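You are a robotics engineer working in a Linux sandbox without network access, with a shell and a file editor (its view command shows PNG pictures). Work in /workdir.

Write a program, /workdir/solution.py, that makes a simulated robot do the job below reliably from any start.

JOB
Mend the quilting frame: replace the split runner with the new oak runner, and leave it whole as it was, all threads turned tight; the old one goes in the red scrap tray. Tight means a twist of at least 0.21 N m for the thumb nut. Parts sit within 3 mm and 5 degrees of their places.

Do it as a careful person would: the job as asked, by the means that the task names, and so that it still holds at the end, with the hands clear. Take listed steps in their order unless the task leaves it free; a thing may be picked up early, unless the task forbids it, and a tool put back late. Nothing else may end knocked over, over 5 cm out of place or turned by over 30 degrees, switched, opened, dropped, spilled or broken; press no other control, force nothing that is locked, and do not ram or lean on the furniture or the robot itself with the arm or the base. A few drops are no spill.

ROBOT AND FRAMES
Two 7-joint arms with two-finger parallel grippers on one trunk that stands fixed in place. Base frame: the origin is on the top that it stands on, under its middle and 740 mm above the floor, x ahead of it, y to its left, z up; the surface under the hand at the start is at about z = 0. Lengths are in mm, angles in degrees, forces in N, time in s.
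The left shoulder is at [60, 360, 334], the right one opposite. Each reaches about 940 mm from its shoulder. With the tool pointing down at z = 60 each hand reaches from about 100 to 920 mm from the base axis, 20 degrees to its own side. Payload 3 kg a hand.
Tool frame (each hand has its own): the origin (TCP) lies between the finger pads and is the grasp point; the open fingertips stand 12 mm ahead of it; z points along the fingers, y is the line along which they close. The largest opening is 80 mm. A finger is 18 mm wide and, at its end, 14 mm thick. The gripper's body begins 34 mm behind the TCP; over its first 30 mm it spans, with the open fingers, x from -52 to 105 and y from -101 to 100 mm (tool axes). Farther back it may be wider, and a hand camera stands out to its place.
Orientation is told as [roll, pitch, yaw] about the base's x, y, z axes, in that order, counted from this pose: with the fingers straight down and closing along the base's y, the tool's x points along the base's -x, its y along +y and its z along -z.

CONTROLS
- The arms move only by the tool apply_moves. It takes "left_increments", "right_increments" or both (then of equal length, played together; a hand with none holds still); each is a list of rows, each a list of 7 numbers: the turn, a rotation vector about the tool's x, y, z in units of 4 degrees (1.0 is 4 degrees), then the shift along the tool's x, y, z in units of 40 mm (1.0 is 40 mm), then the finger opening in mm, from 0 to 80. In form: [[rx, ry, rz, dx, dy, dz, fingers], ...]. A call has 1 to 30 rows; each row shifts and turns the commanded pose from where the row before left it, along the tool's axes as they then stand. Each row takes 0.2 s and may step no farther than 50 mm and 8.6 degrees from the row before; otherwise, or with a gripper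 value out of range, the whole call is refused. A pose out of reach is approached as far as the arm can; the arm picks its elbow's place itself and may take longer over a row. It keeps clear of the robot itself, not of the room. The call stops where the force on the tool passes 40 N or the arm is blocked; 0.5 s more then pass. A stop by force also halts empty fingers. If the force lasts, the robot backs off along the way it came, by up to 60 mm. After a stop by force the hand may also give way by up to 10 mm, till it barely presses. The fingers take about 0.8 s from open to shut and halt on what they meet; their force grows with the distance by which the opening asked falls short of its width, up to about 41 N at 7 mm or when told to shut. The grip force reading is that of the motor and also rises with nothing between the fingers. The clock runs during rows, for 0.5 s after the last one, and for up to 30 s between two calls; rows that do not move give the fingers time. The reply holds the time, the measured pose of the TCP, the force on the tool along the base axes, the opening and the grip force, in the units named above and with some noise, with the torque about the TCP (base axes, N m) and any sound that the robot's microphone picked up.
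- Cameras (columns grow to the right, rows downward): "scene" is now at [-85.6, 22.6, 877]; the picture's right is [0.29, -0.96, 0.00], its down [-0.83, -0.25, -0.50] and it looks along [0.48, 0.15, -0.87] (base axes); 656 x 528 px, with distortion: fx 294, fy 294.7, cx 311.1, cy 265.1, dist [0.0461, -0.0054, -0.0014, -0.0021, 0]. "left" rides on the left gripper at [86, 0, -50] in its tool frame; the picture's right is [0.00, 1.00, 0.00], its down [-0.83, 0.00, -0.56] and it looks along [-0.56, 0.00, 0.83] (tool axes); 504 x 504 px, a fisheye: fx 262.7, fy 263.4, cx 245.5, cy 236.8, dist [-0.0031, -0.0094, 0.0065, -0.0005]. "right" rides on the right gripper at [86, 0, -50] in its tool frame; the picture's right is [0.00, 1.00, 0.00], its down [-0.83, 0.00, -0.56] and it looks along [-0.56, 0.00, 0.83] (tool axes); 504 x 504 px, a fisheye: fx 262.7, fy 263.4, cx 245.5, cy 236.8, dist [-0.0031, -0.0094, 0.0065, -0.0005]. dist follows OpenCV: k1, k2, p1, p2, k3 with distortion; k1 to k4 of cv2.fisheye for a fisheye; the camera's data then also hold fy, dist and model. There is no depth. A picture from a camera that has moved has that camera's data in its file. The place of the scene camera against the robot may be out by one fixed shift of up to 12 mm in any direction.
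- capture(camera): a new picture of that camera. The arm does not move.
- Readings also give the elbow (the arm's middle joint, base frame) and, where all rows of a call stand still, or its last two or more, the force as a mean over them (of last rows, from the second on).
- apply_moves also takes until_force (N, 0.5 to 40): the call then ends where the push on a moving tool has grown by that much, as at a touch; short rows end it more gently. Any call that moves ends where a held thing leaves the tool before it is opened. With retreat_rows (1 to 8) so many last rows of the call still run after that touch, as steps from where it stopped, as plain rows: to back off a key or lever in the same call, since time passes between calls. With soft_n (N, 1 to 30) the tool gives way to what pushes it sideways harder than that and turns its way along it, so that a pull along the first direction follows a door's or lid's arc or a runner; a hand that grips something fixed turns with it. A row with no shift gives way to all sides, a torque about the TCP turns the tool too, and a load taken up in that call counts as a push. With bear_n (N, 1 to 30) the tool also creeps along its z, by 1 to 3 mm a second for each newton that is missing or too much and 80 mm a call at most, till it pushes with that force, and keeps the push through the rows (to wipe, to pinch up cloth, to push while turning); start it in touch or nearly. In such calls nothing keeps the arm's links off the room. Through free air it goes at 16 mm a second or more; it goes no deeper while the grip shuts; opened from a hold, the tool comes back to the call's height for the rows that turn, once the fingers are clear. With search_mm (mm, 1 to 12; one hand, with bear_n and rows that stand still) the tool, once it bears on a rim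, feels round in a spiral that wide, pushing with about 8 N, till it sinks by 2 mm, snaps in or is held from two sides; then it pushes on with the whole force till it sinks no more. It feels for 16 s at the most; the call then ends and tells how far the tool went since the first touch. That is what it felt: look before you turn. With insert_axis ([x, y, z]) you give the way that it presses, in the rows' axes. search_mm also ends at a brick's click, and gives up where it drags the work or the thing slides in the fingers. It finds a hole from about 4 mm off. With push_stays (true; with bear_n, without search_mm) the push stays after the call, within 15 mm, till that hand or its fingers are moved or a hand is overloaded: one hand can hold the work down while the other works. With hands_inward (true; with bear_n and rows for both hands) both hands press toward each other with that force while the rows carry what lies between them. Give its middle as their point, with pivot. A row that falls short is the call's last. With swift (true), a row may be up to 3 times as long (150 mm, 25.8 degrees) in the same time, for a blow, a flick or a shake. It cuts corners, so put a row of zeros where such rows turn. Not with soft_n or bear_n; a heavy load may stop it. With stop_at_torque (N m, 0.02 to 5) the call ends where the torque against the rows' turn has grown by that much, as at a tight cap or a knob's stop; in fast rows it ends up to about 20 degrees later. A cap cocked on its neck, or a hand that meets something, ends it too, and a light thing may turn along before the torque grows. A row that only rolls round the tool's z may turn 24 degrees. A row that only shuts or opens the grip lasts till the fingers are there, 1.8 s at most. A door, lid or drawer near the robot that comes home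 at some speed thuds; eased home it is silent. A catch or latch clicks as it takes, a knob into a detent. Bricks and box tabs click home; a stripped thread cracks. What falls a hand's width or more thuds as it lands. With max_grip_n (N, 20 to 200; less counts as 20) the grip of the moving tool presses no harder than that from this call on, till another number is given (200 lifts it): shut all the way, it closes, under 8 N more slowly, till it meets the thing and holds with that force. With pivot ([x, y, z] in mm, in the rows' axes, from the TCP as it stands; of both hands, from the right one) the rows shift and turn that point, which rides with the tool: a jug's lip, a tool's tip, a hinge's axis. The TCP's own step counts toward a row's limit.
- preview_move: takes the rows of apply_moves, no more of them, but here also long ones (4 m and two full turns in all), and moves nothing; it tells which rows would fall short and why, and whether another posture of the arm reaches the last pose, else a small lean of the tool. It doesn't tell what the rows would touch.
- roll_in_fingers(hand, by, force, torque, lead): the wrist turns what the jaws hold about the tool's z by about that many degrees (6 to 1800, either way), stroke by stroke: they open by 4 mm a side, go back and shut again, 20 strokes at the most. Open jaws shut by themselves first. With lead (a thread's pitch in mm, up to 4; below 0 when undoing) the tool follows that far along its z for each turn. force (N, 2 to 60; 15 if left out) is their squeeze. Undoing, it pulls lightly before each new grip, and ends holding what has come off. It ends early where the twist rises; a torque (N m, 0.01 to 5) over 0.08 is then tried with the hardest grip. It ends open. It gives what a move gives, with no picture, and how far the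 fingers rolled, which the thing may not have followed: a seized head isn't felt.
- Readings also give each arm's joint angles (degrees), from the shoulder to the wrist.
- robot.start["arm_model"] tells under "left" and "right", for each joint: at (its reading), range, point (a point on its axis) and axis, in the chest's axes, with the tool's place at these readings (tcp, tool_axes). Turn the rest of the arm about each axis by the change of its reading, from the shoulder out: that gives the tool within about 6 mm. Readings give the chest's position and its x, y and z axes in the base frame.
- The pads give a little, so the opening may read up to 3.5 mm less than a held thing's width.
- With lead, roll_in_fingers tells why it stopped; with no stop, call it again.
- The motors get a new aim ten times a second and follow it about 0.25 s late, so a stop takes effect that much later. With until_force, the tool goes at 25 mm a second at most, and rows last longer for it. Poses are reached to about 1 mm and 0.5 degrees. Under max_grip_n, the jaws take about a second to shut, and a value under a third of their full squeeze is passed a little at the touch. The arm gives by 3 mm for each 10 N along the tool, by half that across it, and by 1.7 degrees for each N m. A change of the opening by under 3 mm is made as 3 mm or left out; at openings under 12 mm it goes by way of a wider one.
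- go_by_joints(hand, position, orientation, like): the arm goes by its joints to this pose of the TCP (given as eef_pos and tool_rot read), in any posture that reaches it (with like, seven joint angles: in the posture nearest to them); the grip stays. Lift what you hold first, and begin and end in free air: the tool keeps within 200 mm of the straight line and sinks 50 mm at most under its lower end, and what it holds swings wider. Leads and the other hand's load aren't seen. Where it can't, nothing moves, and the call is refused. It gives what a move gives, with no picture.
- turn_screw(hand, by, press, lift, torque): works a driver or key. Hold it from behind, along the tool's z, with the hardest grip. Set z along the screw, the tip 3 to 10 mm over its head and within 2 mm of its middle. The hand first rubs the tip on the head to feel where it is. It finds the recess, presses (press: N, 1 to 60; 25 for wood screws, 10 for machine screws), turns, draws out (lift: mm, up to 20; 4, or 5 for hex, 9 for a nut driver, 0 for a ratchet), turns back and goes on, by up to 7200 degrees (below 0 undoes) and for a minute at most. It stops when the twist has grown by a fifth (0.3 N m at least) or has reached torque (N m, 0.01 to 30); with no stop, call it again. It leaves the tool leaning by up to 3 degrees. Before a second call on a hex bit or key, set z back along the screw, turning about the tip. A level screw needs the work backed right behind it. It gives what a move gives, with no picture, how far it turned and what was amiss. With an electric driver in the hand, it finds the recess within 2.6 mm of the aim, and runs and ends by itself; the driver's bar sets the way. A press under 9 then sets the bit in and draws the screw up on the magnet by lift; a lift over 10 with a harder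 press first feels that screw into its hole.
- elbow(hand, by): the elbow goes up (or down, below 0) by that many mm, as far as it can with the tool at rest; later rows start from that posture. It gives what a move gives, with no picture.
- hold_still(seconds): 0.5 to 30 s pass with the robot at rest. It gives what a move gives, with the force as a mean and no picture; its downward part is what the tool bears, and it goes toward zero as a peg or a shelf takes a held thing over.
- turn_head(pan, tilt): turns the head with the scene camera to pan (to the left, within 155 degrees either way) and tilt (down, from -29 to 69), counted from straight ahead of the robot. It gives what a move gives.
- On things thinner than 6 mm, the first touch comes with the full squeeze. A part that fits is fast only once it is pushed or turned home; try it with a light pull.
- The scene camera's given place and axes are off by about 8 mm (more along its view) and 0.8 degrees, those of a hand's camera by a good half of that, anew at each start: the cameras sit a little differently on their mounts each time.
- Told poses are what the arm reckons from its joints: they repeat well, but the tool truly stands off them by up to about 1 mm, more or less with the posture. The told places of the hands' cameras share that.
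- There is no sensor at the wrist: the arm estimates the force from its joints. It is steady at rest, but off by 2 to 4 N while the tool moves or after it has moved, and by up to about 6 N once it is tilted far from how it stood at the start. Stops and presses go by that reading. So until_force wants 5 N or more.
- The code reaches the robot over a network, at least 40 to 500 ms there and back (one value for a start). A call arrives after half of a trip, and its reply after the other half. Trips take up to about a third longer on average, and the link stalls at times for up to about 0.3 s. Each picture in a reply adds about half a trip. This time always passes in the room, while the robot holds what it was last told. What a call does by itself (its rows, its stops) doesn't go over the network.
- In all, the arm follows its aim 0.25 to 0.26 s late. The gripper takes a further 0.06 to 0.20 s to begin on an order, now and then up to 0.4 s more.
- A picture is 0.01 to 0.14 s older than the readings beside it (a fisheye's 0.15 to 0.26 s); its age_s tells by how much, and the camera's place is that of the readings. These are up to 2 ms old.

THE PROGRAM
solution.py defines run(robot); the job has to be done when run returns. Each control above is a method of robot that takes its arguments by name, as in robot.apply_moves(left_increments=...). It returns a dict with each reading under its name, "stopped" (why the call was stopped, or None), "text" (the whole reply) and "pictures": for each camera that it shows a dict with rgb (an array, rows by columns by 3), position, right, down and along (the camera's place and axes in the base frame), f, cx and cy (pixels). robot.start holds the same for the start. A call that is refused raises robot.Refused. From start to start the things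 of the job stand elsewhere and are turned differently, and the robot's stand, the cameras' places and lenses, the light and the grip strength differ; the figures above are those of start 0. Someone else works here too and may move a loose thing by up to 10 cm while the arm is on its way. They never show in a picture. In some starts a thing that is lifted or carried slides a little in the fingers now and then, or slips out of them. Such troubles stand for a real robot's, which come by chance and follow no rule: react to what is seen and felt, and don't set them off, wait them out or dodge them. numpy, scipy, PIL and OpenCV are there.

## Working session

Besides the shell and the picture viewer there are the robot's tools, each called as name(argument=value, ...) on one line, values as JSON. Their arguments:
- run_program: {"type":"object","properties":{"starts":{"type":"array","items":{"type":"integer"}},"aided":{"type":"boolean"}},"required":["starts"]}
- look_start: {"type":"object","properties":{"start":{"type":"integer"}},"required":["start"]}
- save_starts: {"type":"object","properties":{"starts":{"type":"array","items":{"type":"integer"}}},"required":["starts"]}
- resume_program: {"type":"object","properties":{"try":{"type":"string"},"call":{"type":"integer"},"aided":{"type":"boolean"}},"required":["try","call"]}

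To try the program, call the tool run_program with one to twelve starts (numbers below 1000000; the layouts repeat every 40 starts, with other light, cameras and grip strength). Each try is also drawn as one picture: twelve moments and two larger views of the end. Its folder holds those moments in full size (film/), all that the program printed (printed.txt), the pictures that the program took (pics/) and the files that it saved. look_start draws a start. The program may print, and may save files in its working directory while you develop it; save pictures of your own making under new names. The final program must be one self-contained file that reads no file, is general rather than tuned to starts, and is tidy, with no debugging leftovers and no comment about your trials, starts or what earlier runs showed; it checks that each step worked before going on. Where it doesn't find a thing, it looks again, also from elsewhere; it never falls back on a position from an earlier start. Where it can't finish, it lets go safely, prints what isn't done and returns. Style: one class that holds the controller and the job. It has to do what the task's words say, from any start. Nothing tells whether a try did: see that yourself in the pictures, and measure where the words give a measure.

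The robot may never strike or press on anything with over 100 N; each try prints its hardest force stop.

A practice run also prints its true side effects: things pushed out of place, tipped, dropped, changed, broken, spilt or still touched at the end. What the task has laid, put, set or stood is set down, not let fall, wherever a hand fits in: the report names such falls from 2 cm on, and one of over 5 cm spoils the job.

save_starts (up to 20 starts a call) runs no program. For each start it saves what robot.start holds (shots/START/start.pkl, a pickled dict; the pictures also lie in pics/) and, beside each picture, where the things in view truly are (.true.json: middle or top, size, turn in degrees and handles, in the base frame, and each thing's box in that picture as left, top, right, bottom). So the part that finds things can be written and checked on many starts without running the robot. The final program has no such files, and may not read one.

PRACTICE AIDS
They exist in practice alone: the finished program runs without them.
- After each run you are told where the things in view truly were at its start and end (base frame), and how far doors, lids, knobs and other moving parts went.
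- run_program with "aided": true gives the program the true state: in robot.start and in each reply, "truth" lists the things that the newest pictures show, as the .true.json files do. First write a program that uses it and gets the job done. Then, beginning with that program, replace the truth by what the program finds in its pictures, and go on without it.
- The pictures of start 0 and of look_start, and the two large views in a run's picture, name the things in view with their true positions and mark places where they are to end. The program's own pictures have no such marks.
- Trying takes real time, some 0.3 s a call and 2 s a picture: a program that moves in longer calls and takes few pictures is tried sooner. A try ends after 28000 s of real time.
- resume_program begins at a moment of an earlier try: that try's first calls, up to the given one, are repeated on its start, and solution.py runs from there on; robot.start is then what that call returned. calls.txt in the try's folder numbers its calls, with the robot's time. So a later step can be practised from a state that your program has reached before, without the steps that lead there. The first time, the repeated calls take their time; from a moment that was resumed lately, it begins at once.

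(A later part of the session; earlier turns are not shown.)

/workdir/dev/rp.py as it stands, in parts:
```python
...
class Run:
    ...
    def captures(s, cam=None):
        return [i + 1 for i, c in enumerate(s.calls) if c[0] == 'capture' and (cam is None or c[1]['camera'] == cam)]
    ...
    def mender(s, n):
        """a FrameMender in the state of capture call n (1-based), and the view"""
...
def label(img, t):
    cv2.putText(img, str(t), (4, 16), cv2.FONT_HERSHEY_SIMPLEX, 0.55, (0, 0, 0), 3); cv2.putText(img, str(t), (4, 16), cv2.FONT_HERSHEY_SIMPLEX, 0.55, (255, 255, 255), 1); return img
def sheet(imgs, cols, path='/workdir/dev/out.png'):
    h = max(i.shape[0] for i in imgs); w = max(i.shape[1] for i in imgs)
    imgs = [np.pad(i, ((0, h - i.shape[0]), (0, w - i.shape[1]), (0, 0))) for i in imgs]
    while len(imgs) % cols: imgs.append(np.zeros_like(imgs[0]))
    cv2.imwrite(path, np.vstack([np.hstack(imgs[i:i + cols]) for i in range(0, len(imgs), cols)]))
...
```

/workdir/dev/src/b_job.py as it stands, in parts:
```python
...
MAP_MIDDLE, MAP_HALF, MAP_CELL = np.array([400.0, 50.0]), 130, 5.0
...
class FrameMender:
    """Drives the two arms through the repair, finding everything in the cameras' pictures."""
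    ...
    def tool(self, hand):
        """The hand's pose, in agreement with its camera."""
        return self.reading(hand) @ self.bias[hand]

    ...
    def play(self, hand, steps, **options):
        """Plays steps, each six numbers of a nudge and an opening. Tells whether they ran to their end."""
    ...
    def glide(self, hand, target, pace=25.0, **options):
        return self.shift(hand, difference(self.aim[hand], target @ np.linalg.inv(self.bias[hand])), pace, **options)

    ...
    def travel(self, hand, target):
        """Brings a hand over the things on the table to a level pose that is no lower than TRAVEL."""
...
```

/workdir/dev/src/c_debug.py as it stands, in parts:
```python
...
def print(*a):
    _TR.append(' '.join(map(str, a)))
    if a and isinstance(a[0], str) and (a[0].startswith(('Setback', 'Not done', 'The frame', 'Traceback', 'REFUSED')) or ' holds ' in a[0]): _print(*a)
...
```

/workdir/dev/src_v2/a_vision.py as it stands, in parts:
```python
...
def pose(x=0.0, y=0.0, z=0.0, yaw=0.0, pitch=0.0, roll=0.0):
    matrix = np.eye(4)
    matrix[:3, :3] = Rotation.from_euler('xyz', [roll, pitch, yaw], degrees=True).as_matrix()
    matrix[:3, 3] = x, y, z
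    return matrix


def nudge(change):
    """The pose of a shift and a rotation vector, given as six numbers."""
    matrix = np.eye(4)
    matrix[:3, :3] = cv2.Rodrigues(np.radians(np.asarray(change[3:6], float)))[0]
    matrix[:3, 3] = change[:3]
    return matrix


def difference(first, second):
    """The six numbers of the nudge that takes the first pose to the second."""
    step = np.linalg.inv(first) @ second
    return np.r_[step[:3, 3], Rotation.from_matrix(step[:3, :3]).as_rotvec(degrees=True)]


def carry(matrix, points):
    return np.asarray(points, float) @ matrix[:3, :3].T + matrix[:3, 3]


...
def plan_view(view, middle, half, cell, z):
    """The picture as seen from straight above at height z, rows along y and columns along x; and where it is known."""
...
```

```bash
cd /workdir/runs; for s in 56 57 60; do echo == $s; grep -n -m1 -B7 -A3 REFUSED 010_start$s/trace.txt | cut -c1-330; done
```

```text
== 56
147-  437.6 #171    stroke left thumb nut 4 300.00 200.00 -> None (187.7 -134.8 105.9 y28.2) F[-0.7, -1.2, 2.5] w26.5 g43 T-0.12 q103
148-  444.0 #172    stroke left thumb nut 4 300.00 200.00 -> None (187.6 -134.7 106.0 y28.2) F[2.0, 0.9, 2.1] w26.5 g43 T-0.12 q103
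149-  444.8 #174    see_mounted view thumb nut 4 [2,2,1,0.10] -> fit(186.9 -135.0 89.8 y19.3) s0.88 n26 d0.74 
150-  444.8 #174   unscrew left thumb nut 4 -> None (187.4 -135.0 106.2 y28.1) F[0.5, 0.8, 2.1] w26.5
151-  445.7 #176   follow view thumb nut 4 -> None [ -0.08   0.2  -16.59  -0.    -0.01  -0.  ] looks [  0.09   0.24 -16.62   0.01  -0.49  -0.  ]
152-  447.9 #178  take -> left 
153-  447.9 #178  >lay_down left spot
154:REFUSED go_by_joints {'hand': 'left', 'position': [719.9145520524456, -199.20551104910794, 150.0], 'orientation': [0.0, 0.0, -112.11484755732153], 'like': [40.286970016914815, 73.70442165467956, 0.0, 26.80000000000001, 0.0, 79.49557834532042, -71.82787754040672]} it found no way there; nothing moved
155-REFUSED go_by_joints {'hand': 'left', 'position': [719.9145520524456, -199.20551104910794, 150.0], 'orientation': [0.0, 0.0, -112.11484755732153], 'like': [40.286970016914815, 73.70442165467956, 0.0, 26.80000000000001, 0.0, 79.49557834532042, -71.82787754040672]} it found no way there; nothing moved
156-REFUSED go_by_joints {'hand': 'left', 'position': [719.9145520524456, -199.20551104910794, 150.0], 'orientation': [0.0, 0.0, -112.11484755732153], 'like': [40.286970016914815, 73.70442165467956, 0.0, 26.80000000000001, 0.0, 79.49557834532042, -71.82787754040672]} it found no way there; nothing moved
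157-Setback: the left arm found no way.
== 57
446- 1036.8 #603    recognise view (683.5 304.6 0.0 y96.1) 130 2.00 0 [10,10,1.50,0.10] f -> fit(683.7 304.9 0.5 y96.4) s0.82 n41 d0.66 
447- 1036.8 #603   see_loose view thumb nut 3 -> True 
448- 1038.5 #604   settle left (683.7 304.9 33.5 y0.0) -> None [ 0.25 -0.06 -0.28  0.15  0.13 -0.08]
449- 1040.5 #605   touch_down left 15.53 8.00 -> 15.61 (683.2 304.8 15.6 y0.1) F[-0.5, -1.4, -0.9] w44.5
450- 1042.5 #608   follow view thumb nut 3 -> None [  0.42   0.04 -14.94   0.15   0.13  -0.08] looks [  0.51   0.01 -14.92   0.16  -0.21  -0.08]
451- 1045.5 #610  take -> left 
452- 1045.5 #610  >put_on left
453:REFUSED go_by_joints {'hand': 'left', 'position': [190.59163653415433, 119.78167901857898, 150.0], 'orientation': [0.0, 0.0, 139.56423946520184], 'like': [61.4598360538683, -27.63304462980618, 0.0, 178.57962898013366, 0.0, 29.05341564967253, -158.9759244809299]} it found no way there; nothing moved
454-REFUSED go_by_joints {'hand': 'left', 'position': [190.59163653415433, 119.78167901857898, 150.0], 'orientation': [0.0, 0.0, 139.56423946520184], 'like': [61.4598360538683, -27.63304462980618, 0.0, 178.57962898013366, 0.0, 29.05341564967253, -158.9759244809299]} it found no way there; nothing moved
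455-REFUSED go_by_joints {'hand': 'left', 'position': [190.59163653415433, 119.78167901857898, 150.0], 'orientation': [0.0, 0.0, 139.56423946520184], 'like': [61.4598360538683, -27.63304462980618, 0.0, 178.57962898013366, 0.0, 29.05341564967253, -158.9759244809299]} it found no way there; nothing moved
456-Setback: the left arm found no way.
== 60
122-  365.5 #151    stroke left thumb nut 3 300.00 200.00 -> None (491.6 562.1 105.8 y129.7) F[-1.0, -0.4, -0.1] w26.6 g38 T-0.04 q104
123-  372.0 #152    stroke left thumb nut 3 300.00 200.00 -> None (491.4 562.3 105.8 y130.0) F[1.6, -0.5, 0.8] w26.6 g38 T-0.02 q104
124-  372.8 #154    see_mounted view thumb nut 3 [2,2,1,0.10] -> fit(490.8 562.9 89.2 y-57.2) s0.80 n23 d0.92 
125-  372.8 #154   unscrew left thumb nut 3 -> None (491.6 561.9 105.7 y129.8) F[1.3, -0.3, 0.6] w26.6
126-  374.1 #156   follow view thumb nut 3 -> None [  0.06   0.   -15.8    0.     0.     0.  ] looks [  0.23  -0.   -15.89   0.02   0.44   0.  ]
127-  376.8 #158  take -> left 
128-  376.8 #158  >lay_down left spot
129:REFUSED go_by_joints {'hand': 'left', 'position': [294.10676334165913, 275.14895496892785, 150.0], 'orientation': [0.0, 0.0, 65.08627030055743], 'like': [19.91500513495385, -34.2147081038288, 0.0, 182.83856237751664, 0.0, 31.37614572631216, 85.00127543551127]} it found no way there; nothing moved
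130-REFUSED go_by_joints {'hand': 'left', 'position': [294.10676334165913, 275.14895496892785, 150.0], 'orientation': [0.0, 0.0, 65.08627030055743], 'like': [19.91500513495385, -34.2147081038288, 0.0, 182.83856237751664, 0.0, 31.37614572631216, 85.00127543551127]} it found no way there; nothing moved
131-REFUSED go_by_joints {'hand': 'left', 'position': [294.10676334165913, 275.14895496892785, 150.0], 'orientation': [0.0, 0.0, 65.08627030055743], 'like': [19.91500513495385, -34.2147081038288, 0.0, 182.83856237751664, 0.0, 31.37614572631216, 85.00127543551127]} it found no way there; nothing moved
132-Setback: the left arm found no way.
```

```bash
cd /workdir/runs; for s in 58 65; do echo == $s; grep -n -B9 'did not go onto' 010_start$s/trace.txt | grep -v 'recognise\|>' | cut -c1-200; done; grep -h '!!' 010*/trace.txt | cut -c1-200
```

```text
== 58
314:Setback: stretcher 2 did not go onto the studs.
--
435:Setback: thumb nut 2 did not go onto the studs.
--
446:Setback: thumb nut 2 did not go onto the studs.
--
577:Setback: thumb nut 3 did not go onto the studs.
== 65
266:Setback: new runner did not go onto the studs.
--
277:Setback: new runner did not go onto the studs.
--
329:Setback: stretcher 1 did not go onto the studs.
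--
340:Setback: stretcher 1 did not go onto the studs.
  618.9 #299   !! apply_moves stopped in row 5 (left hand): the held thing left the tool; the commanded pose is now the measured one []
  654.2 #325   !! apply_moves stopped in row 3 (left hand): the force on the tool passed its limit at 40 N (the readings are from after the stop); the commanded pose is now the measured one []
  766.7 #417   !! apply_moves stopped in row 4 (left hand): the held thing left the tool; the commanded pose is now the measured one []
```

```bash
cd /workdir/runs; sed -n '304,328p;426,458p;568,590p' 010_start58/trace.txt | cut -c1-210; echo; sed -n '205,352p' 010_start65/trace.txt | grep -v recognise | cut -c1-210; grep -a -n '!!' 010_start5[48]/trace.txt | cut -c1-220
```

```text
  768.0 #429  take -> left 
  768.0 #429  >put_on left
  771.1 #432   follow view stretcher 2 -> None [ -0.22  -0.02 -15.3    0.09  -0.01  -0.23] looks [ -0.22  -0.03 -15.3    0.04  -0.    -0.23]
  771.1 #432   see_frame view -> True (492.6 411.9 0.3 y-48.7)
  771.1 #432   studs view -> (492.5 412.0 0.3 y-48.7) [-0.1  -0.02  0.    0.    0.   -0.02]
  775.2 #436   follow view stretcher 2 -> None [ -0.22  -0.02 -15.3    0.09  -0.01  -0.23] looks [ -0.22  -0.03 -15.3    0.04  -0.    -0.23]
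  775.2 #436   see_frame view -> True (492.5 411.9 0.1 y-48.6)
  780.0 #441   settle left (410.2 506.1 115.6 y-138.5) -> None [-0.56 -0.54  0.13  0.07 -0.02 -0.05]
  782.5 #442   touch_down left 78.61 5.00 -> 96.08 (410.1 505.4 96.1 y-138.6) F[-0.4, -0.1, -0.5] w27.0
  784.1 #443   touch_down left 78.61 9.00 -> 90.79 (410.7 505.8 90.8 y-138.7) F[-1.1, -0.3, -0.5] w27.0
Setback: stretcher 2 did not go onto the studs.
  785.9 #444 >transfer stretcher 2 seat
  785.9 #444  >put_on left
  789.5 #448   follow view stretcher 2 -> None [ -0.79  -0.03 -14.94   0.08   4.15  -0.02] looks [ -0.8   -0.04 -14.94   0.02   4.15  -0.02]
  789.5 #448   see_frame view -> True (492.5 411.8 0.3 y-48.7)
  789.5 #448   studs view -> (492.5 411.9 0.3 y-48.7) [-0.09  0.02  0.    0.    0.   -0.01]
  793.8 #452   follow view stretcher 2 -> None [ -0.79  -0.03 -14.94   0.08   4.15  -0.02] looks [ -0.8   -0.04 -14.94   0.02   4.15  -0.02]
  793.8 #452   see_frame view -> True (492.6 411.7 -0.1 y-48.6)
  798.6 #457   settle left (409.7 505.6 115.3 y-138.7) -> None [-0.3   0.44  0.66  0.02  0.01  0.1 ]
  802.1 #458   touch_down left 78.29 5.00 -> 83.21 (409.3 505.1 83.2 y-138.7) F[0.0, 0.0, -0.5] w27.0
  803.7 #459   let_go left 68.33 -> None (409.3 505.1 83.0 y-138.7) F[-0.6, -0.2, -0.8] w35.0
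  806.9 #463   see_frame view -> True (492.5 411.9 0.2 y-48.7)
  806.9 #463    see_mounted view stretcher 2 -> fit(409.9 505.6 68.1 y41.3) s0.86 n159 d0.32 
  806.9 #463   sits view stretcher 2 -> True 
  806.9 #463  put_on -> None 
 1040.0 #602  >put_on left
 1047.3 #607   follow view thumb nut 2 -> None [  0.01  -0.02 -15.07  -0.01  -0.05   0.26] looks [  0.37   0.01 -15.26  -0.    -0.03   0.26]
 1047.3 #607   see_frame view -> True (492.6 412.9 0.5 y-48.9)
 1047.3 #607   studs view -> (492.6 413.1 0.5 y-48.9) [-0.16  0.02  0.    0.    0.   -0.03]
 1049.9 #610   follow view thumb nut 2 -> None [  0.01  -0.02 -15.07  -0.01  -0.05   0.26] looks [  0.37   0.01 -15.26  -0.    -0.03   0.26]
 1049.9 #610   see_frame view -> True (492.8 413.2 0.7 y-48.9)
 1051.1 #611   settle left (516.0 267.6 115.5 y-81.1) -> None [ 0.19 -0.14 -0.46 -0.02 -0.03 -0.13]
 1052.5 #612   touch_down left 100.22 5.00 -> 111.69 (516.1 267.9 111.7 y-81.0) F[-0.8, 0.1, 1.0] w27.3
 1053.7 #613   touch_down left 100.22 9.00 -> 111.59 (516.1 268.0 111.6 y-81.0) F[-0.6, 0.1, 0.9] w27.3
Setback: thumb nut 2 did not go onto the studs.
 1054.8 #614 >transfer thumb nut 2 seat
 1054.8 #614  >put_on left
 1057.6 #618   follow view thumb nut 2 -> None [  0.01  -0.02 -15.07  -0.01  -0.05   0.26] looks [  0.37   0.01 -15.26  -0.    -0.03   0.26]
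 1057.6 #618   see_frame view -> True (492.8 412.9 0.4 y-48.9)
 1057.6 #618   studs view -> (492.6 413.1 0.4 y-48.9) [-0.2   0.01  0.    0.    0.   -0.02]
 1060.2 #621   follow view thumb nut 2 -> None [  0.01  -0.02 -15.07  -0.01  -0.05   0.26] looks [  0.37   0.01 -15.26  -0.    -0.03   0.26]
 1060.2 #621   see_frame view -> True (492.7 413.2 0.9 y-48.9)
 1065.0 #626   settle left (516.1 267.6 115.5 y-81.1) -> None [ 0.05 -0.1  -0.1  -0.03 -0.01 -0.15]
 1066.4 #627   touch_down left 100.21 5.00 -> 111.61 (516.3 267.7 111.6 y-81.0) F[-0.6, 0.6, 0.2] w27.3
 1067.6 #628   touch_down left 100.21 9.00 -> 111.51 (516.3 267.8 111.5 y-81.0) F[-0.7, 1.3, -0.6] w27.3
Setback: thumb nut 2 did not go onto the studs.
 1068.7 #629 >transfer thumb nut 2 seat
 1068.7 #629  >put_on left
 1071.6 #633   follow view thumb nut 2 -> None [  0.4   -0.06 -15.54  -0.01   1.01   0.26] looks [  0.76  -0.03 -15.74  -0.     1.02   0.26]
 1071.6 #633   see_frame view -> True (492.9 412.8 0.5 y-48.9)
 1071.6 #633   studs view -> (492.7 413.0 0.5 y-48.9) [-0.24  0.02  0.    0.    0.   -0.05]
 1074.3 #636   follow view thumb nut 2 -> None [  0.4   -0.06 -15.54  -0.01   1.01   0.26] looks [  0.76  -0.03 -15.74  -0.     1.02   0.26]
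 1074.3 #636   see_frame view -> True (492.7 413.0 0.5 y-48.9)
 1078.2 #640   settle left (516.0 268.2 116.0 y-81.1) -> None [ 0.28 -0.03  0.16 -0.17 -0.45  0.02]
 1080.1 #641   touch_down left 100.70 5.00 -> 105.55 (515.6 268.4 105.5 y-81.1) F[-1.0, 0.3, 1.4] w27.3
 1081.2 #642   let_go left 90.17 -> None (515.6 268.4 105.4 y-81.1) F[-1.0, 0.1, 1.1] w34.4
 1084.2 #646   see_frame view -> True (493.0 412.8 0.6 y-48.9)
 1084.2 #646    see_mounted view thumb nut 2 -> fit(516.1 267.5 90.2 y-48.9) s0.77 n38 d0.64 
 1344.8 #803   follow view thumb nut 3 -> None [  0.14   0.12 -14.87  -0.12  -0.1    0.13] looks [  0.35   0.11 -15.01  -0.19  -0.04   0.13]
 1344.8 #803   see_frame view -> True (494.9 413.3 0.1 y-49.5)
 1344.8 #803   studs view -> (494.8 413.6 0.1 y-49.5) [-0.25  0.17  0.    0.    0.   -0.04]
 1347.4 #806   follow view thumb nut 3 -> None [  0.14   0.12 -14.87  -0.12  -0.1    0.13] looks [  0.35   0.11 -15.01  -0.19  -0.04   0.13]
 1347.4 #806    recognise view (494.9 413.3 0.0 y-49.5) 130 2.50 -> fit(495.1 413.5 0.0 y-49.3) s0.71 n199 d0.13 
 1347.4 #806   see_frame view -> True (495.1 413.5 0.0 y-49.3)
 1353.5 #811   settle left (473.1 559.3 115.0 y98.4) -> None [-0.38 -0.05 -0.11  0.01  0.44 -0.24]
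 1355.0 #812   touch_down left 99.66 5.00 -> 111.47 (473.2 559.3 111.5 y98.7) F[-0.6, 0.3, -0.7] w27.3
 1356.4 #813   touch_down left 99.66 9.00 -> 110.27 (473.1 558.9 110.3 y98.7) F[-0.6, 0.4, -0.6] w27.3
Setback: thumb nut 3 did not go onto the studs.
 1357.5 #814 >transfer thumb nut 3 seat
 1357.5 #814  >put_on left
 1360.4 #818   follow view thumb nut 3 -> None [  0.34   0.   -14.83  -0.12   0.88   0.13] looks [  0.55  -0.   -14.98  -0.19   0.94   0.13]
 1360.4 #818   see_frame view -> True (494.9 413.4 0.1 y-49.4)
 1360.4 #818   studs view -> (494.7 413.8 0.1 y-49.4) [-0.37  0.12  0.    0.    0.    0.03]
 1363.1 #821   follow view thumb nut 3 -> None [  0.34   0.   -14.83  -0.12   0.88   0.13] looks [  0.55  -0.   -14.98  -0.19   0.94   0.13]
 1363.1 #821    recognise view (494.9 413.4 0.0 y-49.4) 130 2.50 -> fit(494.9 413.3 0.2 y-49.3) s0.70 n195 d0.13 
 1363.1 #821   see_frame view -> True (494.9 413.3 0.2 y-49.3)
 1369.4 #826   settle left (472.7 558.9 114.9 y98.5) -> None [ 0.32  0.12 -0.2  -0.   -0.08 -0.21]
 1371.3 #827   touch_down left 99.62 5.00 -> 105.21 (472.5 558.7 105.2 y98.7) F[-0.6, -1.4, -0.5] w27.3
 1372.4 #828   let_go left 89.80 -> None (472.5 558.7 105.1 y98.7) F[-0.4, -1.2, -0.9] w34.1
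 1375.4 #832   see_frame view -> True (494.9 413.7 0.2 y-49.4)
 1375.4 #832    see_mounted view thumb nut 3 -> fit(472.7 559.4 90.0 y-49.4) s0.79 n39 d0.60 

  585.7 #273   follow view split runner -> None [ -0.58   0.23 -18.6    0.6   -0.01   0.07] looks [ -0.71   0.34 -18.58   0.99  -0.01   0.07]
  585.7 #273   see_loose view scrap tray -> True 
  588.9 #276   follow view split runner -> None [ -0.58   0.23 -18.6    0.6   -0.01   0.07] looks [ -0.71   0.34 -18.58   0.99  -0.01   0.07]
  597.5 #279   touch_down left 16.60 -> 23.05 (480.4 431.6 23.1 y-43.2) F[-1.2, 1.0, 0.9] w29.5
  598.5 #280   let_go left 4.00 -> None (480.4 431.6 23.1 y-43.2) F[-1.2, 1.4, 0.6] w37.4
  600.7 #283   see_loose view split runner 40 -> True 
  600.7 #283  lay_down -> None 
  600.7 #283 transfer -> None 
  600.7 #283 >transfer new runner seat
  600.7 #283  >take new runner seat
  606.0 #288   see_loose view new runner -> True 
  609.7 #292   see_loose view new runner -> True 
  611.9 #293   settle left (409.1 346.2 35.1 y-49.8) -> None [-0.02 -0.29  0.17  0.28  0.17  0.06]
  613.7 #294   touch_down left 19.08 8.00 -> 19.71 (409.0 346.3 19.7 y-49.8) F[-1.2, 1.9, 1.2] w44.4
  615.9 #297   follow view new runner -> None [  0.4    0.16 -19.49   0.02   0.02   0.01] looks [  0.39   0.04 -19.48  -0.39   0.01   0.02]
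  618.9 #299   !! apply_moves stopped in row 5 (left hand): the held thing left the tool; the commanded pose is now the measured one []
  620.2 #300   let_go left 0 -> None (408.7 346.5 128.8 y-49.9) F[-0.4, 0.0, 0.7] w37.0
Setback: new runner slipped out of the fingers.
  620.2 #300 >transfer new runner seat
  620.2 #300  >take new runner seat
  620.2 #300   >find_lost new runner
  623.3 #304    see_frame view 30 -> True (271.5 72.2 0.2 y17.0)
  627.7 #307    see_frame view 30 -> True (269.8 73.4 -0.4 y16.1)
  627.7 #307   find_lost -> None 
  639.0 #311   see_loose view new runner -> True 
  642.6 #315   see_loose view new runner -> True 
  648.1 #320   settle left (406.9 345.5 35.2 y-50.1) -> None [-0.11 -0.57  0.31 -0.11  0.31 -0.1 ]
  650.0 #321   touch_down left 19.21 8.00 -> 19.30 (407.3 345.6 19.3 y-50.0) F[2.0, 0.7, 0.0] w44.0
  652.4 #324   follow view new runner -> None [ -0.01   0.02 -19.    -0.51   0.2   -0.1 ] looks [ -0.01  -0.11 -18.99  -0.98   0.19  -0.1 ]
  654.2 #325   !! apply_moves stopped in row 3 (left hand): the force on the tool passed its limit at 40 N (the readings are from after the stop); the commanded pose is now the measured one []
  655.3 #326   let_go left 0 -> None (408.1 346.1 30.8 y-50.0) F[1.0, 1.4, -1.8] w37.4
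Setback: new runner slipped out of the fingers.
  655.3 #326 >transfer new runner seat
  655.3 #326  >take new runner seat
  655.3 #326   >find_lost new runner
  659.2 #330    see_frame view 30 -> True (271.7 71.9 0.3 y17.0)
  663.6 #333    see_frame view 30 -> True (270.4 73.0 -0.4 y16.2)
  663.6 #333   find_lost -> None 
  674.0 #337   see_loose view new runner -> True 
  677.5 #341   see_loose view new runner -> True 
  683.1 #346   settle left (413.6 351.0 35.1 y-50.3) -> None [-0.21 -0.55 -0.02  0.07 -0.04 -0.02]
  685.0 #347   touch_down left 19.07 8.00 -> 18.69 (414.3 351.0 18.7 y-50.2) F[-1.0, 1.3, 0.0] w44.4
  687.1 #350   follow view new runner -> None [ -0.52   0.11 -18.56  -0.22  -0.1    0.01] looks [ -0.51  -0.03 -18.58  -0.67  -0.11   0.02]
  690.4 #352  take -> left 
  690.4 #352  >put_on left
  693.8 #355   follow view new runner -> None [ -0.52   0.11 -18.56  -0.22  -0.1    0.01] looks [ -0.51  -0.03 -18.58  -0.67  -0.11   0.02]
  693.8 #355   see_frame view -> True (272.1 71.7 -0.1 y16.9)
  693.8 #355   studs view -> (272.1 71.8 -0.1 y16.9) [0.01 0.   0.   0.   0.   0.  ]
  697.8 #359   follow view new runner -> None [ -0.52   0.11 -18.56  -0.22  -0.1    0.01] looks [ -0.51  -0.03 -18.58  -0.67  -0.11   0.02]
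  697.8 #359   see_frame view -> True (271.2 72.3 -0.1 y17.0)
  702.5 #364   settle left (294.2 -2.9 118.5 y-163.1) -> None [-0.17  0.66  0.72  0.32 -0.24  0.41]
  704.8 #365   touch_down left 63.51 5.00 -> 100.79 (294.6 -3.1 100.8 y-163.3) F[-0.5, 1.6, 0.0] w29.5
  706.0 #366   touch_down left 63.51 9.00 -> 100.79 (294.4 -3.1 100.8 y-163.3) F[-0.2, 1.1, -0.9] w29.5
Setback: new runner did not go onto the studs.
  707.5 #367 >transfer new runner seat
  707.5 #367  >put_on left
  711.1 #371   follow view new runner -> None [ -0.52   0.11 -18.56  -0.22  -0.1    0.01] looks [ -0.51  -0.03 -18.58  -0.67  -0.11   0.02]
  711.1 #371   see_frame view -> True (272.1 71.4 -0.0 y16.9)
  711.1 #371   studs view -> (272.1 71.4 -0.0 y16.9) [0.01 0.   0.   0.   0.   0.  ]
  715.1 #375   follow view new runner -> None [ -0.52   0.11 -18.56  -0.22  -0.1    0.01] looks [ -0.51  -0.03 -18.58  -0.67  -0.11   0.02]
  715.1 #375   see_frame view -> True (271.4 72.1 -0.2 y17.0)
  719.8 #380   settle left (294.2 -3.3 118.5 y-163.1) -> None [-0.2  -0.21 -0.41 -0.1  -0.1  -0.15]
  722.8 #381   touch_down left 63.54 5.00 -> 91.46 (294.5 -4.0 91.5 y-163.0) F[-0.3, 1.4, 0.6] w29.5
  724.1 #382   touch_down left 63.54 9.00 -> 91.46 (294.4 -3.9 91.5 y-163.0) F[-0.4, 0.9, 0.8] w29.5
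Setback: new runner did not go onto the studs.
  725.9 #383 >transfer new runner seat
  725.9 #383  >put_on left
  729.7 #387   follow view new runner -> None [  0.28   0.04 -22.52  -0.43  -4.27  -0.05] looks [  0.3   -0.09 -22.53  -0.88  -4.28  -0.06]
  729.7 #387   see_frame view -> True (272.1 71.0 -0.5 y16.7)
  729.7 #387   studs view -> (272.1 71.1 -0.5 y16.7) [0.   0.04 0.   0.   0.   0.01]
  734.0 #391   follow view new runner -> None [  0.28   0.04 -22.52  -0.43  -4.27  -0.05] looks [  0.3   -0.09 -22.53  -0.88  -4.28  -0.06]
  734.0 #391   see_frame view -> True (271.2 71.8 -0.5 y16.9)
  735.2 #392   settle left (293.1 -3.8 122.0 y-163.2) -> None [ 0.14  0.   -0.08  0.12 -0.   -0.04]
  739.7 #393   touch_down left 66.99 5.00 -> 73.08 (293.3 -4.4 73.1 y-163.2) F[-0.9, 1.7, -1.2] w29.5
  740.8 #394   let_go left 49.51 -> None (293.4 -4.4 73.0 y-163.2) F[-1.0, 1.9, 0.0] w37.4
  744.2 #398   see_frame view -> True (271.7 70.5 0.2 y16.8)
  744.2 #398    see_mounted view new runner -> fit(294.4 -4.1 50.1 y16.8) s0.94 n239 d0.45 
  744.2 #398   sits view new runner -> True 
  744.2 #398  put_on -> None 
  744.2 #398 transfer -> None 
  744.2 #398 >transfer stretcher 1 seat
  744.2 #398  >take stretcher 1 seat
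  750.9 #402   see_loose view stretcher 1 -> True 
  754.4 #406   see_loose view stretcher 1 -> True 
  759.8 #411   settle left (613.0 231.6 31.0 y39.4) -> None [-0.43 -0.37  0.26  0.27 -0.41  0.22]
  761.6 #412   touch_down left 15.04 8.00 -> 15.58 (613.4 231.4 15.6 y39.2) F[-0.2, 1.9, 0.2] w44.4
  763.8 #415   follow view stretcher 1 -> None [  0.1   -0.14 -15.58  -0.35   0.55   0.23] looks [  0.11  -0.16 -15.57  -0.46   0.55   0.23]
  766.7 #417   !! apply_moves stopped in row 4 (left hand): the held thing left the tool; the commanded pose is now the measured one []
  767.9 #418   let_go left 0 -> None (612.5 231.2 104.0 y39.1) F[-0.6, 0.4, -1.4] w35.0
Setback: stretcher 1 slipped out of the fingers.
  767.9 #418 >transfer stretcher 1 seat
  767.9 #418  >take stretcher 1 seat
  767.9 #418   >find_lost stretcher 1
  775.2 #422    see_frame view 30 -> True (271.0 70.4 -0.1 y17.0)
  780.3 #425    see_frame view 30 -> True (271.7 70.1 -0.2 y16.9)
  780.3 #425   find_lost -> None 
  788.4 #429   see_loose view stretcher 1 -> True 
  792.1 #433   see_loose view stretcher 1 -> True 
  796.7 #437   settle left (612.1 233.8 30.9 y42.9) -> None [-0.2   0.04 -0.31 -0.15  0.29  0.12]
  798.5 #438   touch_down left 14.88 8.00 -> 14.49 (612.2 233.9 14.5 y42.9) F[-1.9, 1.6, 2.1] w44.0
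  800.7 #441   follow view stretcher 1 -> None [  0.21  -0.08 -13.84   0.01  -0.09   0.11] looks [  0.22  -0.09 -13.82  -0.07  -0.09   0.11]
  803.9 #443  take -> left 
  803.9 #443  >put_on left
  807.6 #446   follow view stretcher 1 -> None [  0.15  -0.08 -16.6    0.02  -0.07  -0.01] looks [  0.16  -0.09 -16.58  -0.06  -0.07  -0.  ]
  807.6 #446   see_frame view -> True (271.8 70.4 -0.0 y16.9)
  807.6 #446   studs view -> (271.5 70.9 -0.0 y16.8) [-0.17  0.59  0.    0.    0.   -0.04]
  811.8 #450   follow view stretcher 1 -> None [  0.15  -0.08 -16.6    0.02  -0.07  -0.01] looks [  0.16  -0.09 -16.58  -0.06  -0.07  -0.  ]
  811.8 #450   see_frame view -> True (271.8 70.5 -0.0 y16.8)
  816.5 #455   settle left (391.1 107.0 116.6 y-73.2) -> None [-0.13 -0.91 -0.09  0.15 -0.11  0.04]
  818.9 #456   touch_down left 79.59 5.00 -> 98.38 (392.0 106.9 98.4 y-72.9) F[1.1, 0.6, -0.2] w27.1
  820.1 #457   touch_down left 79.59 9.00 -> 98.38 (392.0 106.9 98.4 y-72.9) F[0.5, 0.2, -0.6] w27.1
Setback: stretcher 1 did not go onto the studs.
  821.8 #458 >transfer stretcher 1 seat
  821.8 #458  >put_on left
  825.2 #462   follow view stretcher 1 -> None [  0.15  -0.08 -16.6    0.02  -0.07  -0.01] looks [  0.16  -0.09 -16.58  -0.06  -0.07  -0.  ]
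  825.2 #462   see_frame view -> True (271.9 70.5 0.0 y16.9)
  825.2 #462   studs view -> (271.5 71.0 0.0 y16.9) [-0.25  0.6   0.    0.    0.   -0.02]
  829.4 #466   follow view stretcher 1 -> None [  0.15  -0.08 -16.6    0.02  -0.07  -0.01] looks [  0.16  -0.09 -16.58  -0.06  -0.07  -0.  ]
  829.4 #466   see_frame view -> True (271.9 70.5 0.3 y16.8)
  834.1 #471   settle left (391.1 107.1 116.6 y-73.1) -> None [-0.93  0.34 -0.09 -0.19  0.18  0.15]
  836.5 #472   touch_down left 79.63 5.00 -> 98.73 (391.8 106.2 98.7 y-73.2) F[-0.2, 1.6, 1.7] w27.1
  837.7 #473   touch_down left 79.63 9.00 -> 98.73 (391.7 106.2 98.7 y-73.2) F[0.1, 1.9, 2.2] w27.1
Setback: stretcher 1 did not go onto the studs.
  839.1 #474 >transfer stretcher 1 seat
  839.1 #474  >put_on left
  842.5 #478   follow view stretcher 1 -> None [  0.22  -0.07 -16.37   0.11  -0.23  -0.02] looks [  0.23  -0.09 -16.35   0.04  -0.23  -0.02]
  842.5 #478   see_frame view -> True (271.8 70.5 0.2 y16.9)
  842.5 #478   studs view -> (271.4 71.0 0.2 y16.9) [-0.19  0.58  0.    0.    0.   -0.03]
  846.6 #482   follow view stretcher 1 -> None [  0.22  -0.07 -16.37   0.11  -0.23  -0.02] looks [  0.23  -0.09 -16.35   0.04  -0.23  -0.02]
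  846.6 #482   see_frame view -> True (271.8 70.2 -0.1 y16.9)
  850.4 #486   settle left (391.0 107.1 116.6 y-73.1) -> None [ 0.19 -0.05  0.29 -0.06  0.08  0.07]
  853.8 #487   touch_down left 79.61 5.00 -> 84.22 (391.2 107.2 84.2 y-73.2) F[-2.4, 2.3, 2.3] w27.1
  855.3 #488   let_go left 68.24 -> None (391.2 107.0 84.2 y-73.2) F[-1.1, 0.7, -0.2] w35.0
  858.6 #492   see_frame view -> True (271.6 70.5 -0.1 y16.8)
  858.6 #492    see_mounted view stretcher 1 -> fit(391.1 107.0 67.7 y106.8) s0.89 n164 d0.30 
```

```bash
cd /workdir/dev; cat > t2.py <<'E'
from rp import *
for name in ('010_start58','010_start65'):
    R=Run(name)
    for i,c in enumerate(R.calls):
        if 'limit' in (c[2].get('stopped') or ''):
            for k in (i-1,i):
                c=R.calls[k]; d=c[2]; h='left'
                print(name,k+1,c[0],{a:b for a,b in c[1].items() if 'incr' not in a},d.get(h+'_eef_pos'),d.get(h+'_contact_force'),d.get(h+'_grip_width'),(d.get('stopped') or '')[:60])
ims=[]
for s in (55,56,57,60,63,65):
    R=Run('010_start%d'%s); n=R.captures('scene')[-1]; m,v=R.mender(n)
    m2,_=R.mender([c for c in R.captures() if c>n][0])
    im=plan_view(v,MAP_MIDDLE,MAP_HALF,MAP_CELL,0)[0][...,::-1].copy()
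    im[m.maps.bare>0]=im[m.maps.bare>0]*.7+[0,70,0]; im[m.maps.clutter<=0]=im[m.maps.clutter<=0]*.6+[100,0,0]; im[m.maps.tall<=0]=im[m.maps.tall<=0]*.4+[0,0,150]
    im[(m.maps.beyond>0)&(m.maps.beyond<6)]=255
    im=cv2.resize(im.clip(0,255).astype(np.uint8),None,fx=2,fy=2)
    def box(T,h,col): cv2.polylines(im,[(((carry(T,np.array([(1,1,0),(1,-1,0),(-1,-1,0),(-1,1,0)])*h)[:,:2]-MAP_MIDDLE)/MAP_CELL+MAP_HALF)*2).astype(np.int32)],True,col,1)
    box(m2.stand,[150,112,0],(255,255,0))
    for t in m2.parts:
        if t.spot is not None: box(t.spot,t.form.half,(0,255,255))
        if not t.mounted: box(t.pose,t.form.half,(255,0,255))
    ims.append(label(np.ascontiguousarray(im[40:-30,60:-60].transpose(1,0,2)[::-1,::-1]),s))
sheet(ims,3)
E
python3 t2.py
```

```text
010_start58 163 apply_moves {'until_force': 12.0} [432.2, 51.5, 24.6] [-0.5, 0.0, -0.1] 27.0 
010_start58 164 apply_moves {'until_force': 5.0} [432.3, 51.4, 16.5] [-0.7, -0.4, -0.8] 27.0 stopped in row 5 (left hand): the force on the tool passed i
010_start65 157 apply_moves {'until_force': 12.0} [673.7, 431.5, 27.6] [-1.1, -1.0, -0.4] 26.4 
010_start65 158 apply_moves {'until_force': 5.0} [672.9, 430.8, 16.6] [-0.6, 1.5, -1.8] 26.4 stopped in row 6 (left hand): the force on the tool passed i
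010_start65 324 capture {'camera': 'left'} None None None 
010_start65 325 apply_moves {} [408.9, 345.6, 31.0] [0.7, 1.4, -1.8] 23.5 stopped in row 3 (left hand): the force on the tool passed i
```

View /workdir/dev/out.png

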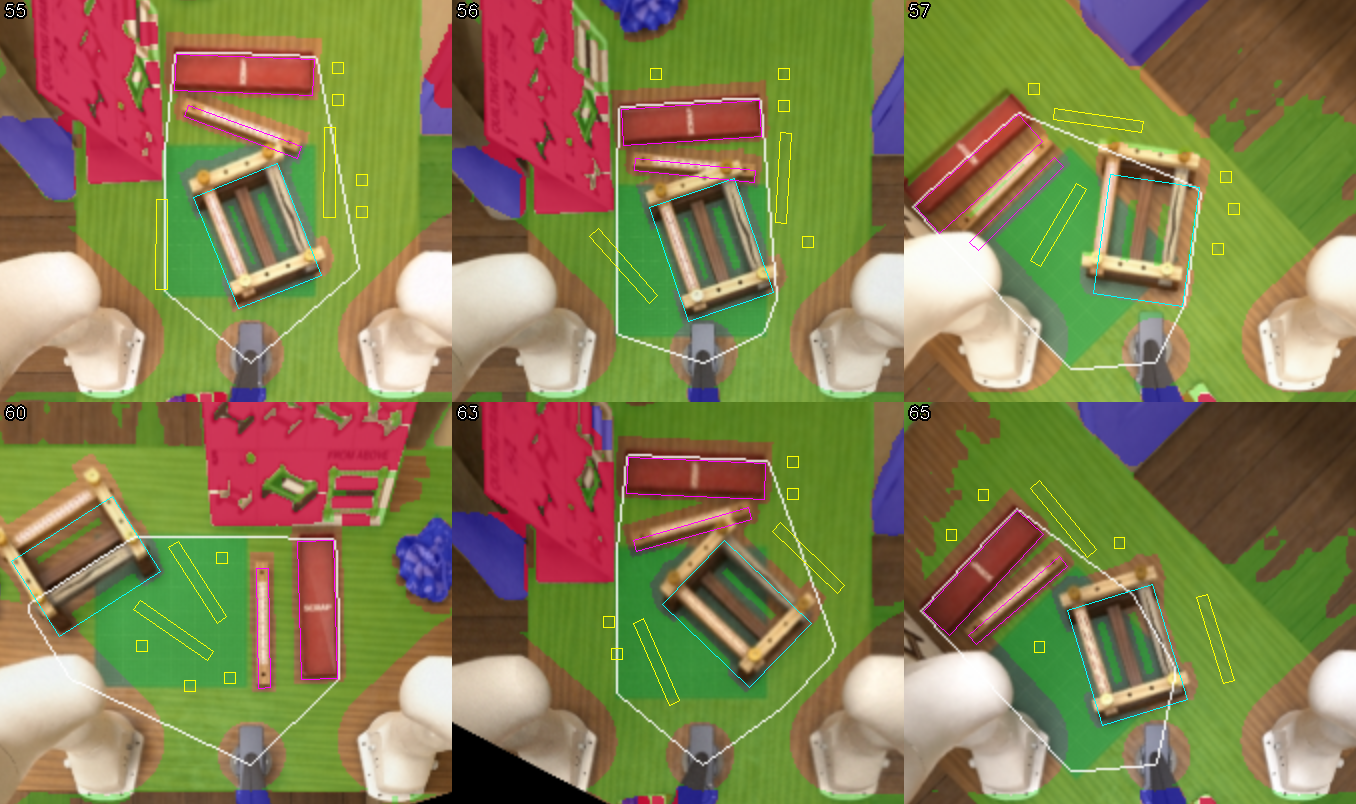

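```bash
cd /workdir/dev; cat > x_dither.py <<'E'

np.set_printoptions(precision=2, suppress=True, linewidth=200)
def run(robot):
    m = FrameMender(robot); rng = np.random.default_rng(0)
    def dither(hand, r, t, n, step):
        a = np.radians(step) * np.arange(n + 1); k = np.linspace(1, 0, n + 1)
        path = [np.eye(4)] + [nudge([r * q * np.cos(b), r * q * np.sin(b), 0, 0, 0, t * q * np.sin(b + 1)]) for b, q in zip(a, k)]
        m.play(hand, [[*difference(p, q), m.opening[hand]] for p, q in zip(path, path[1:])])
    for hand, P in (('left', pose(391, 107, 200, -73)), ('left', pose(294, -3, 200, -163)), ('right', pose(516, 100, 200, 20))):
        m.travel(hand, P); E = {}
        for trial in range(5):
            for name, f in (('plain', lambda: None), ('d2_14_70', lambda: dither(hand, 2.0, 0.8, 14, 70)), ('d1.5_10_90', lambda: dither(hand, 1.5, 0.6, 10, 90))):
                m.glide(hand, P @ nudge(np.r_[rng.normal(0, 8, 2), 15, 0, 0, rng.normal(0, 2)])); m.glide(hand, P, 12.0); f()
                E.setdefault(name, []).append(difference(P, m.tool(hand)))
        for name, e in E.items(): print(hand, name, 'mean', np.mean(e, 0), 'sd', np.std(e, 0))
E
cat src/a_vision.py src/b_job.py x_dither.py > ../solution.py
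```

```text
(no output)
```

run_program(starts=[65])

```text
start 65: the program ran to its end; ended at 200 s after 125 calls; force stops 0; side effects: none; picture: runs/011_start65/film.png
truly, at the start (base frame, mm): frame stand middle [256.0, 129.0, 48.0], turned 17.0 degrees; oak runner middle [233.0, 204.0, 59.0], turned 17.0 degrees; oak runner middle [410.0, 346.0, 9.0], turned 130.0 degrees; frame stretcher middle [136.0, 93.0, 75.0], turned 107.0 degrees; frame stretcher middle [375.0, 166.0, 75.0], turned 107.0 degrees; thumb nut middle [159.0, 18.0, 90.0], turned 17.0 degrees; thumb nut middle [113.0, 167.0, 90.0], turned 17.0 degrees; thumb nut middle [398.0, 91.0, 90.0], turned 17.0 degrees; thumb nut middle [352.0, 241.0, 90.0], turned 17.0 degrees; split runner middle [279.0, 55.0, 59.0], turned 17.0 degrees; scrap tray top [476.0, 431.0, 4.0], turned 47.0 degrees; red scrap tray middle [476.0, 431.0, 11.0], turned 47.0 degrees; quilting frame leaflet middle [247.0, 634.0, 133.0], turned 42.0 degrees; blue doll quilt middle [594.0, 732.0, 22.0], its own corners [[656.0, 669.0, 3.0], [528.0, 707.0, 3.0], [523.0, 829.0, 9.0], [590.0, 719.0, 72.0]], 27% lying open
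truly, at the end (base frame, mm): frame stand middle [256.0, 129.0, 48.0], turned 17.0 degrees; oak runner middle [233.0, 204.0, 59.0], turned 17.0 degrees; oak runner middle [410.0, 346.0, 9.0], turned 130.0 degrees; frame stretcher middle [136.0, 93.0, 75.0], turned 107.0 degrees; frame stretcher middle [375.0, 166.0, 75.0], turned 107.0 degrees; thumb nut middle [159.0, 18.0, 90.0], turned 17.0 degrees; thumb nut middle [113.0, 167.0, 90.0], turned 17.0 degrees; thumb nut middle [398.0, 91.0, 90.0], turned 17.0 degrees; thumb nut middle [352.0, 241.0, 90.0], turned 17.0 degrees; split runner middle [279.0, 55.0, 59.0], turned 17.0 degrees; scrap tray top [476.0, 431.0, 4.0], turned 47.0 degrees; red scrap tray middle [476.0, 431.0, 11.0], turned 47.0 degrees
left plain mean [-0.32  0.54  0.16  0.   -0.04  0.04] sd [0.18 0.53 0.14 0.   0.08 0.14]
left d2_14_70 mean [-0.23  0.55 -0.22 -0.02 -0.04  0.04] sd [0.58 0.55 0.12 0.04 0.08 0.1 ]
left d1.5_10_90 mean [-0.45  0.91  0.04 -0.02 -0.02  0.06] sd [0.22 0.63 0.24 0.04 0.07 0.1 ]
left plain mean [-0.07  0.71  0.12 -0.06  0.02 -0.  ] sd [0.39 0.59 0.13 0.15 0.04 0.13]
left d2_14_70 mean [-0.45  1.14 -0.24 -0.08  0.04  0.1 ] sd [0.23 0.8  0.29 0.12 0.05 0.06]
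left d1.5_10_90 mean [-0.37  1.24 -0.36 -0.1   0.04  0.04] sd [0.38 0.53 0.14 0.09 0.05 0.08]
right plain mean [-0.39  0.57 -0.18 -0.16  0.1  -0.12] sd [0.37 0.54 0.28 0.05 0.09 0.16]
right d2_14_70 mean [-0.3   0.51 -0.22 -0.16  0.12  0.12] sd [0.13 0.26 0.32 0.05 0.07 0.18]
right d1.5_10_90 mean [-0.32  1.1  -0.2  -0.16  0.1  -0.06] sd [0.11 0.59 0.26 0.05 0.   0.14]
```

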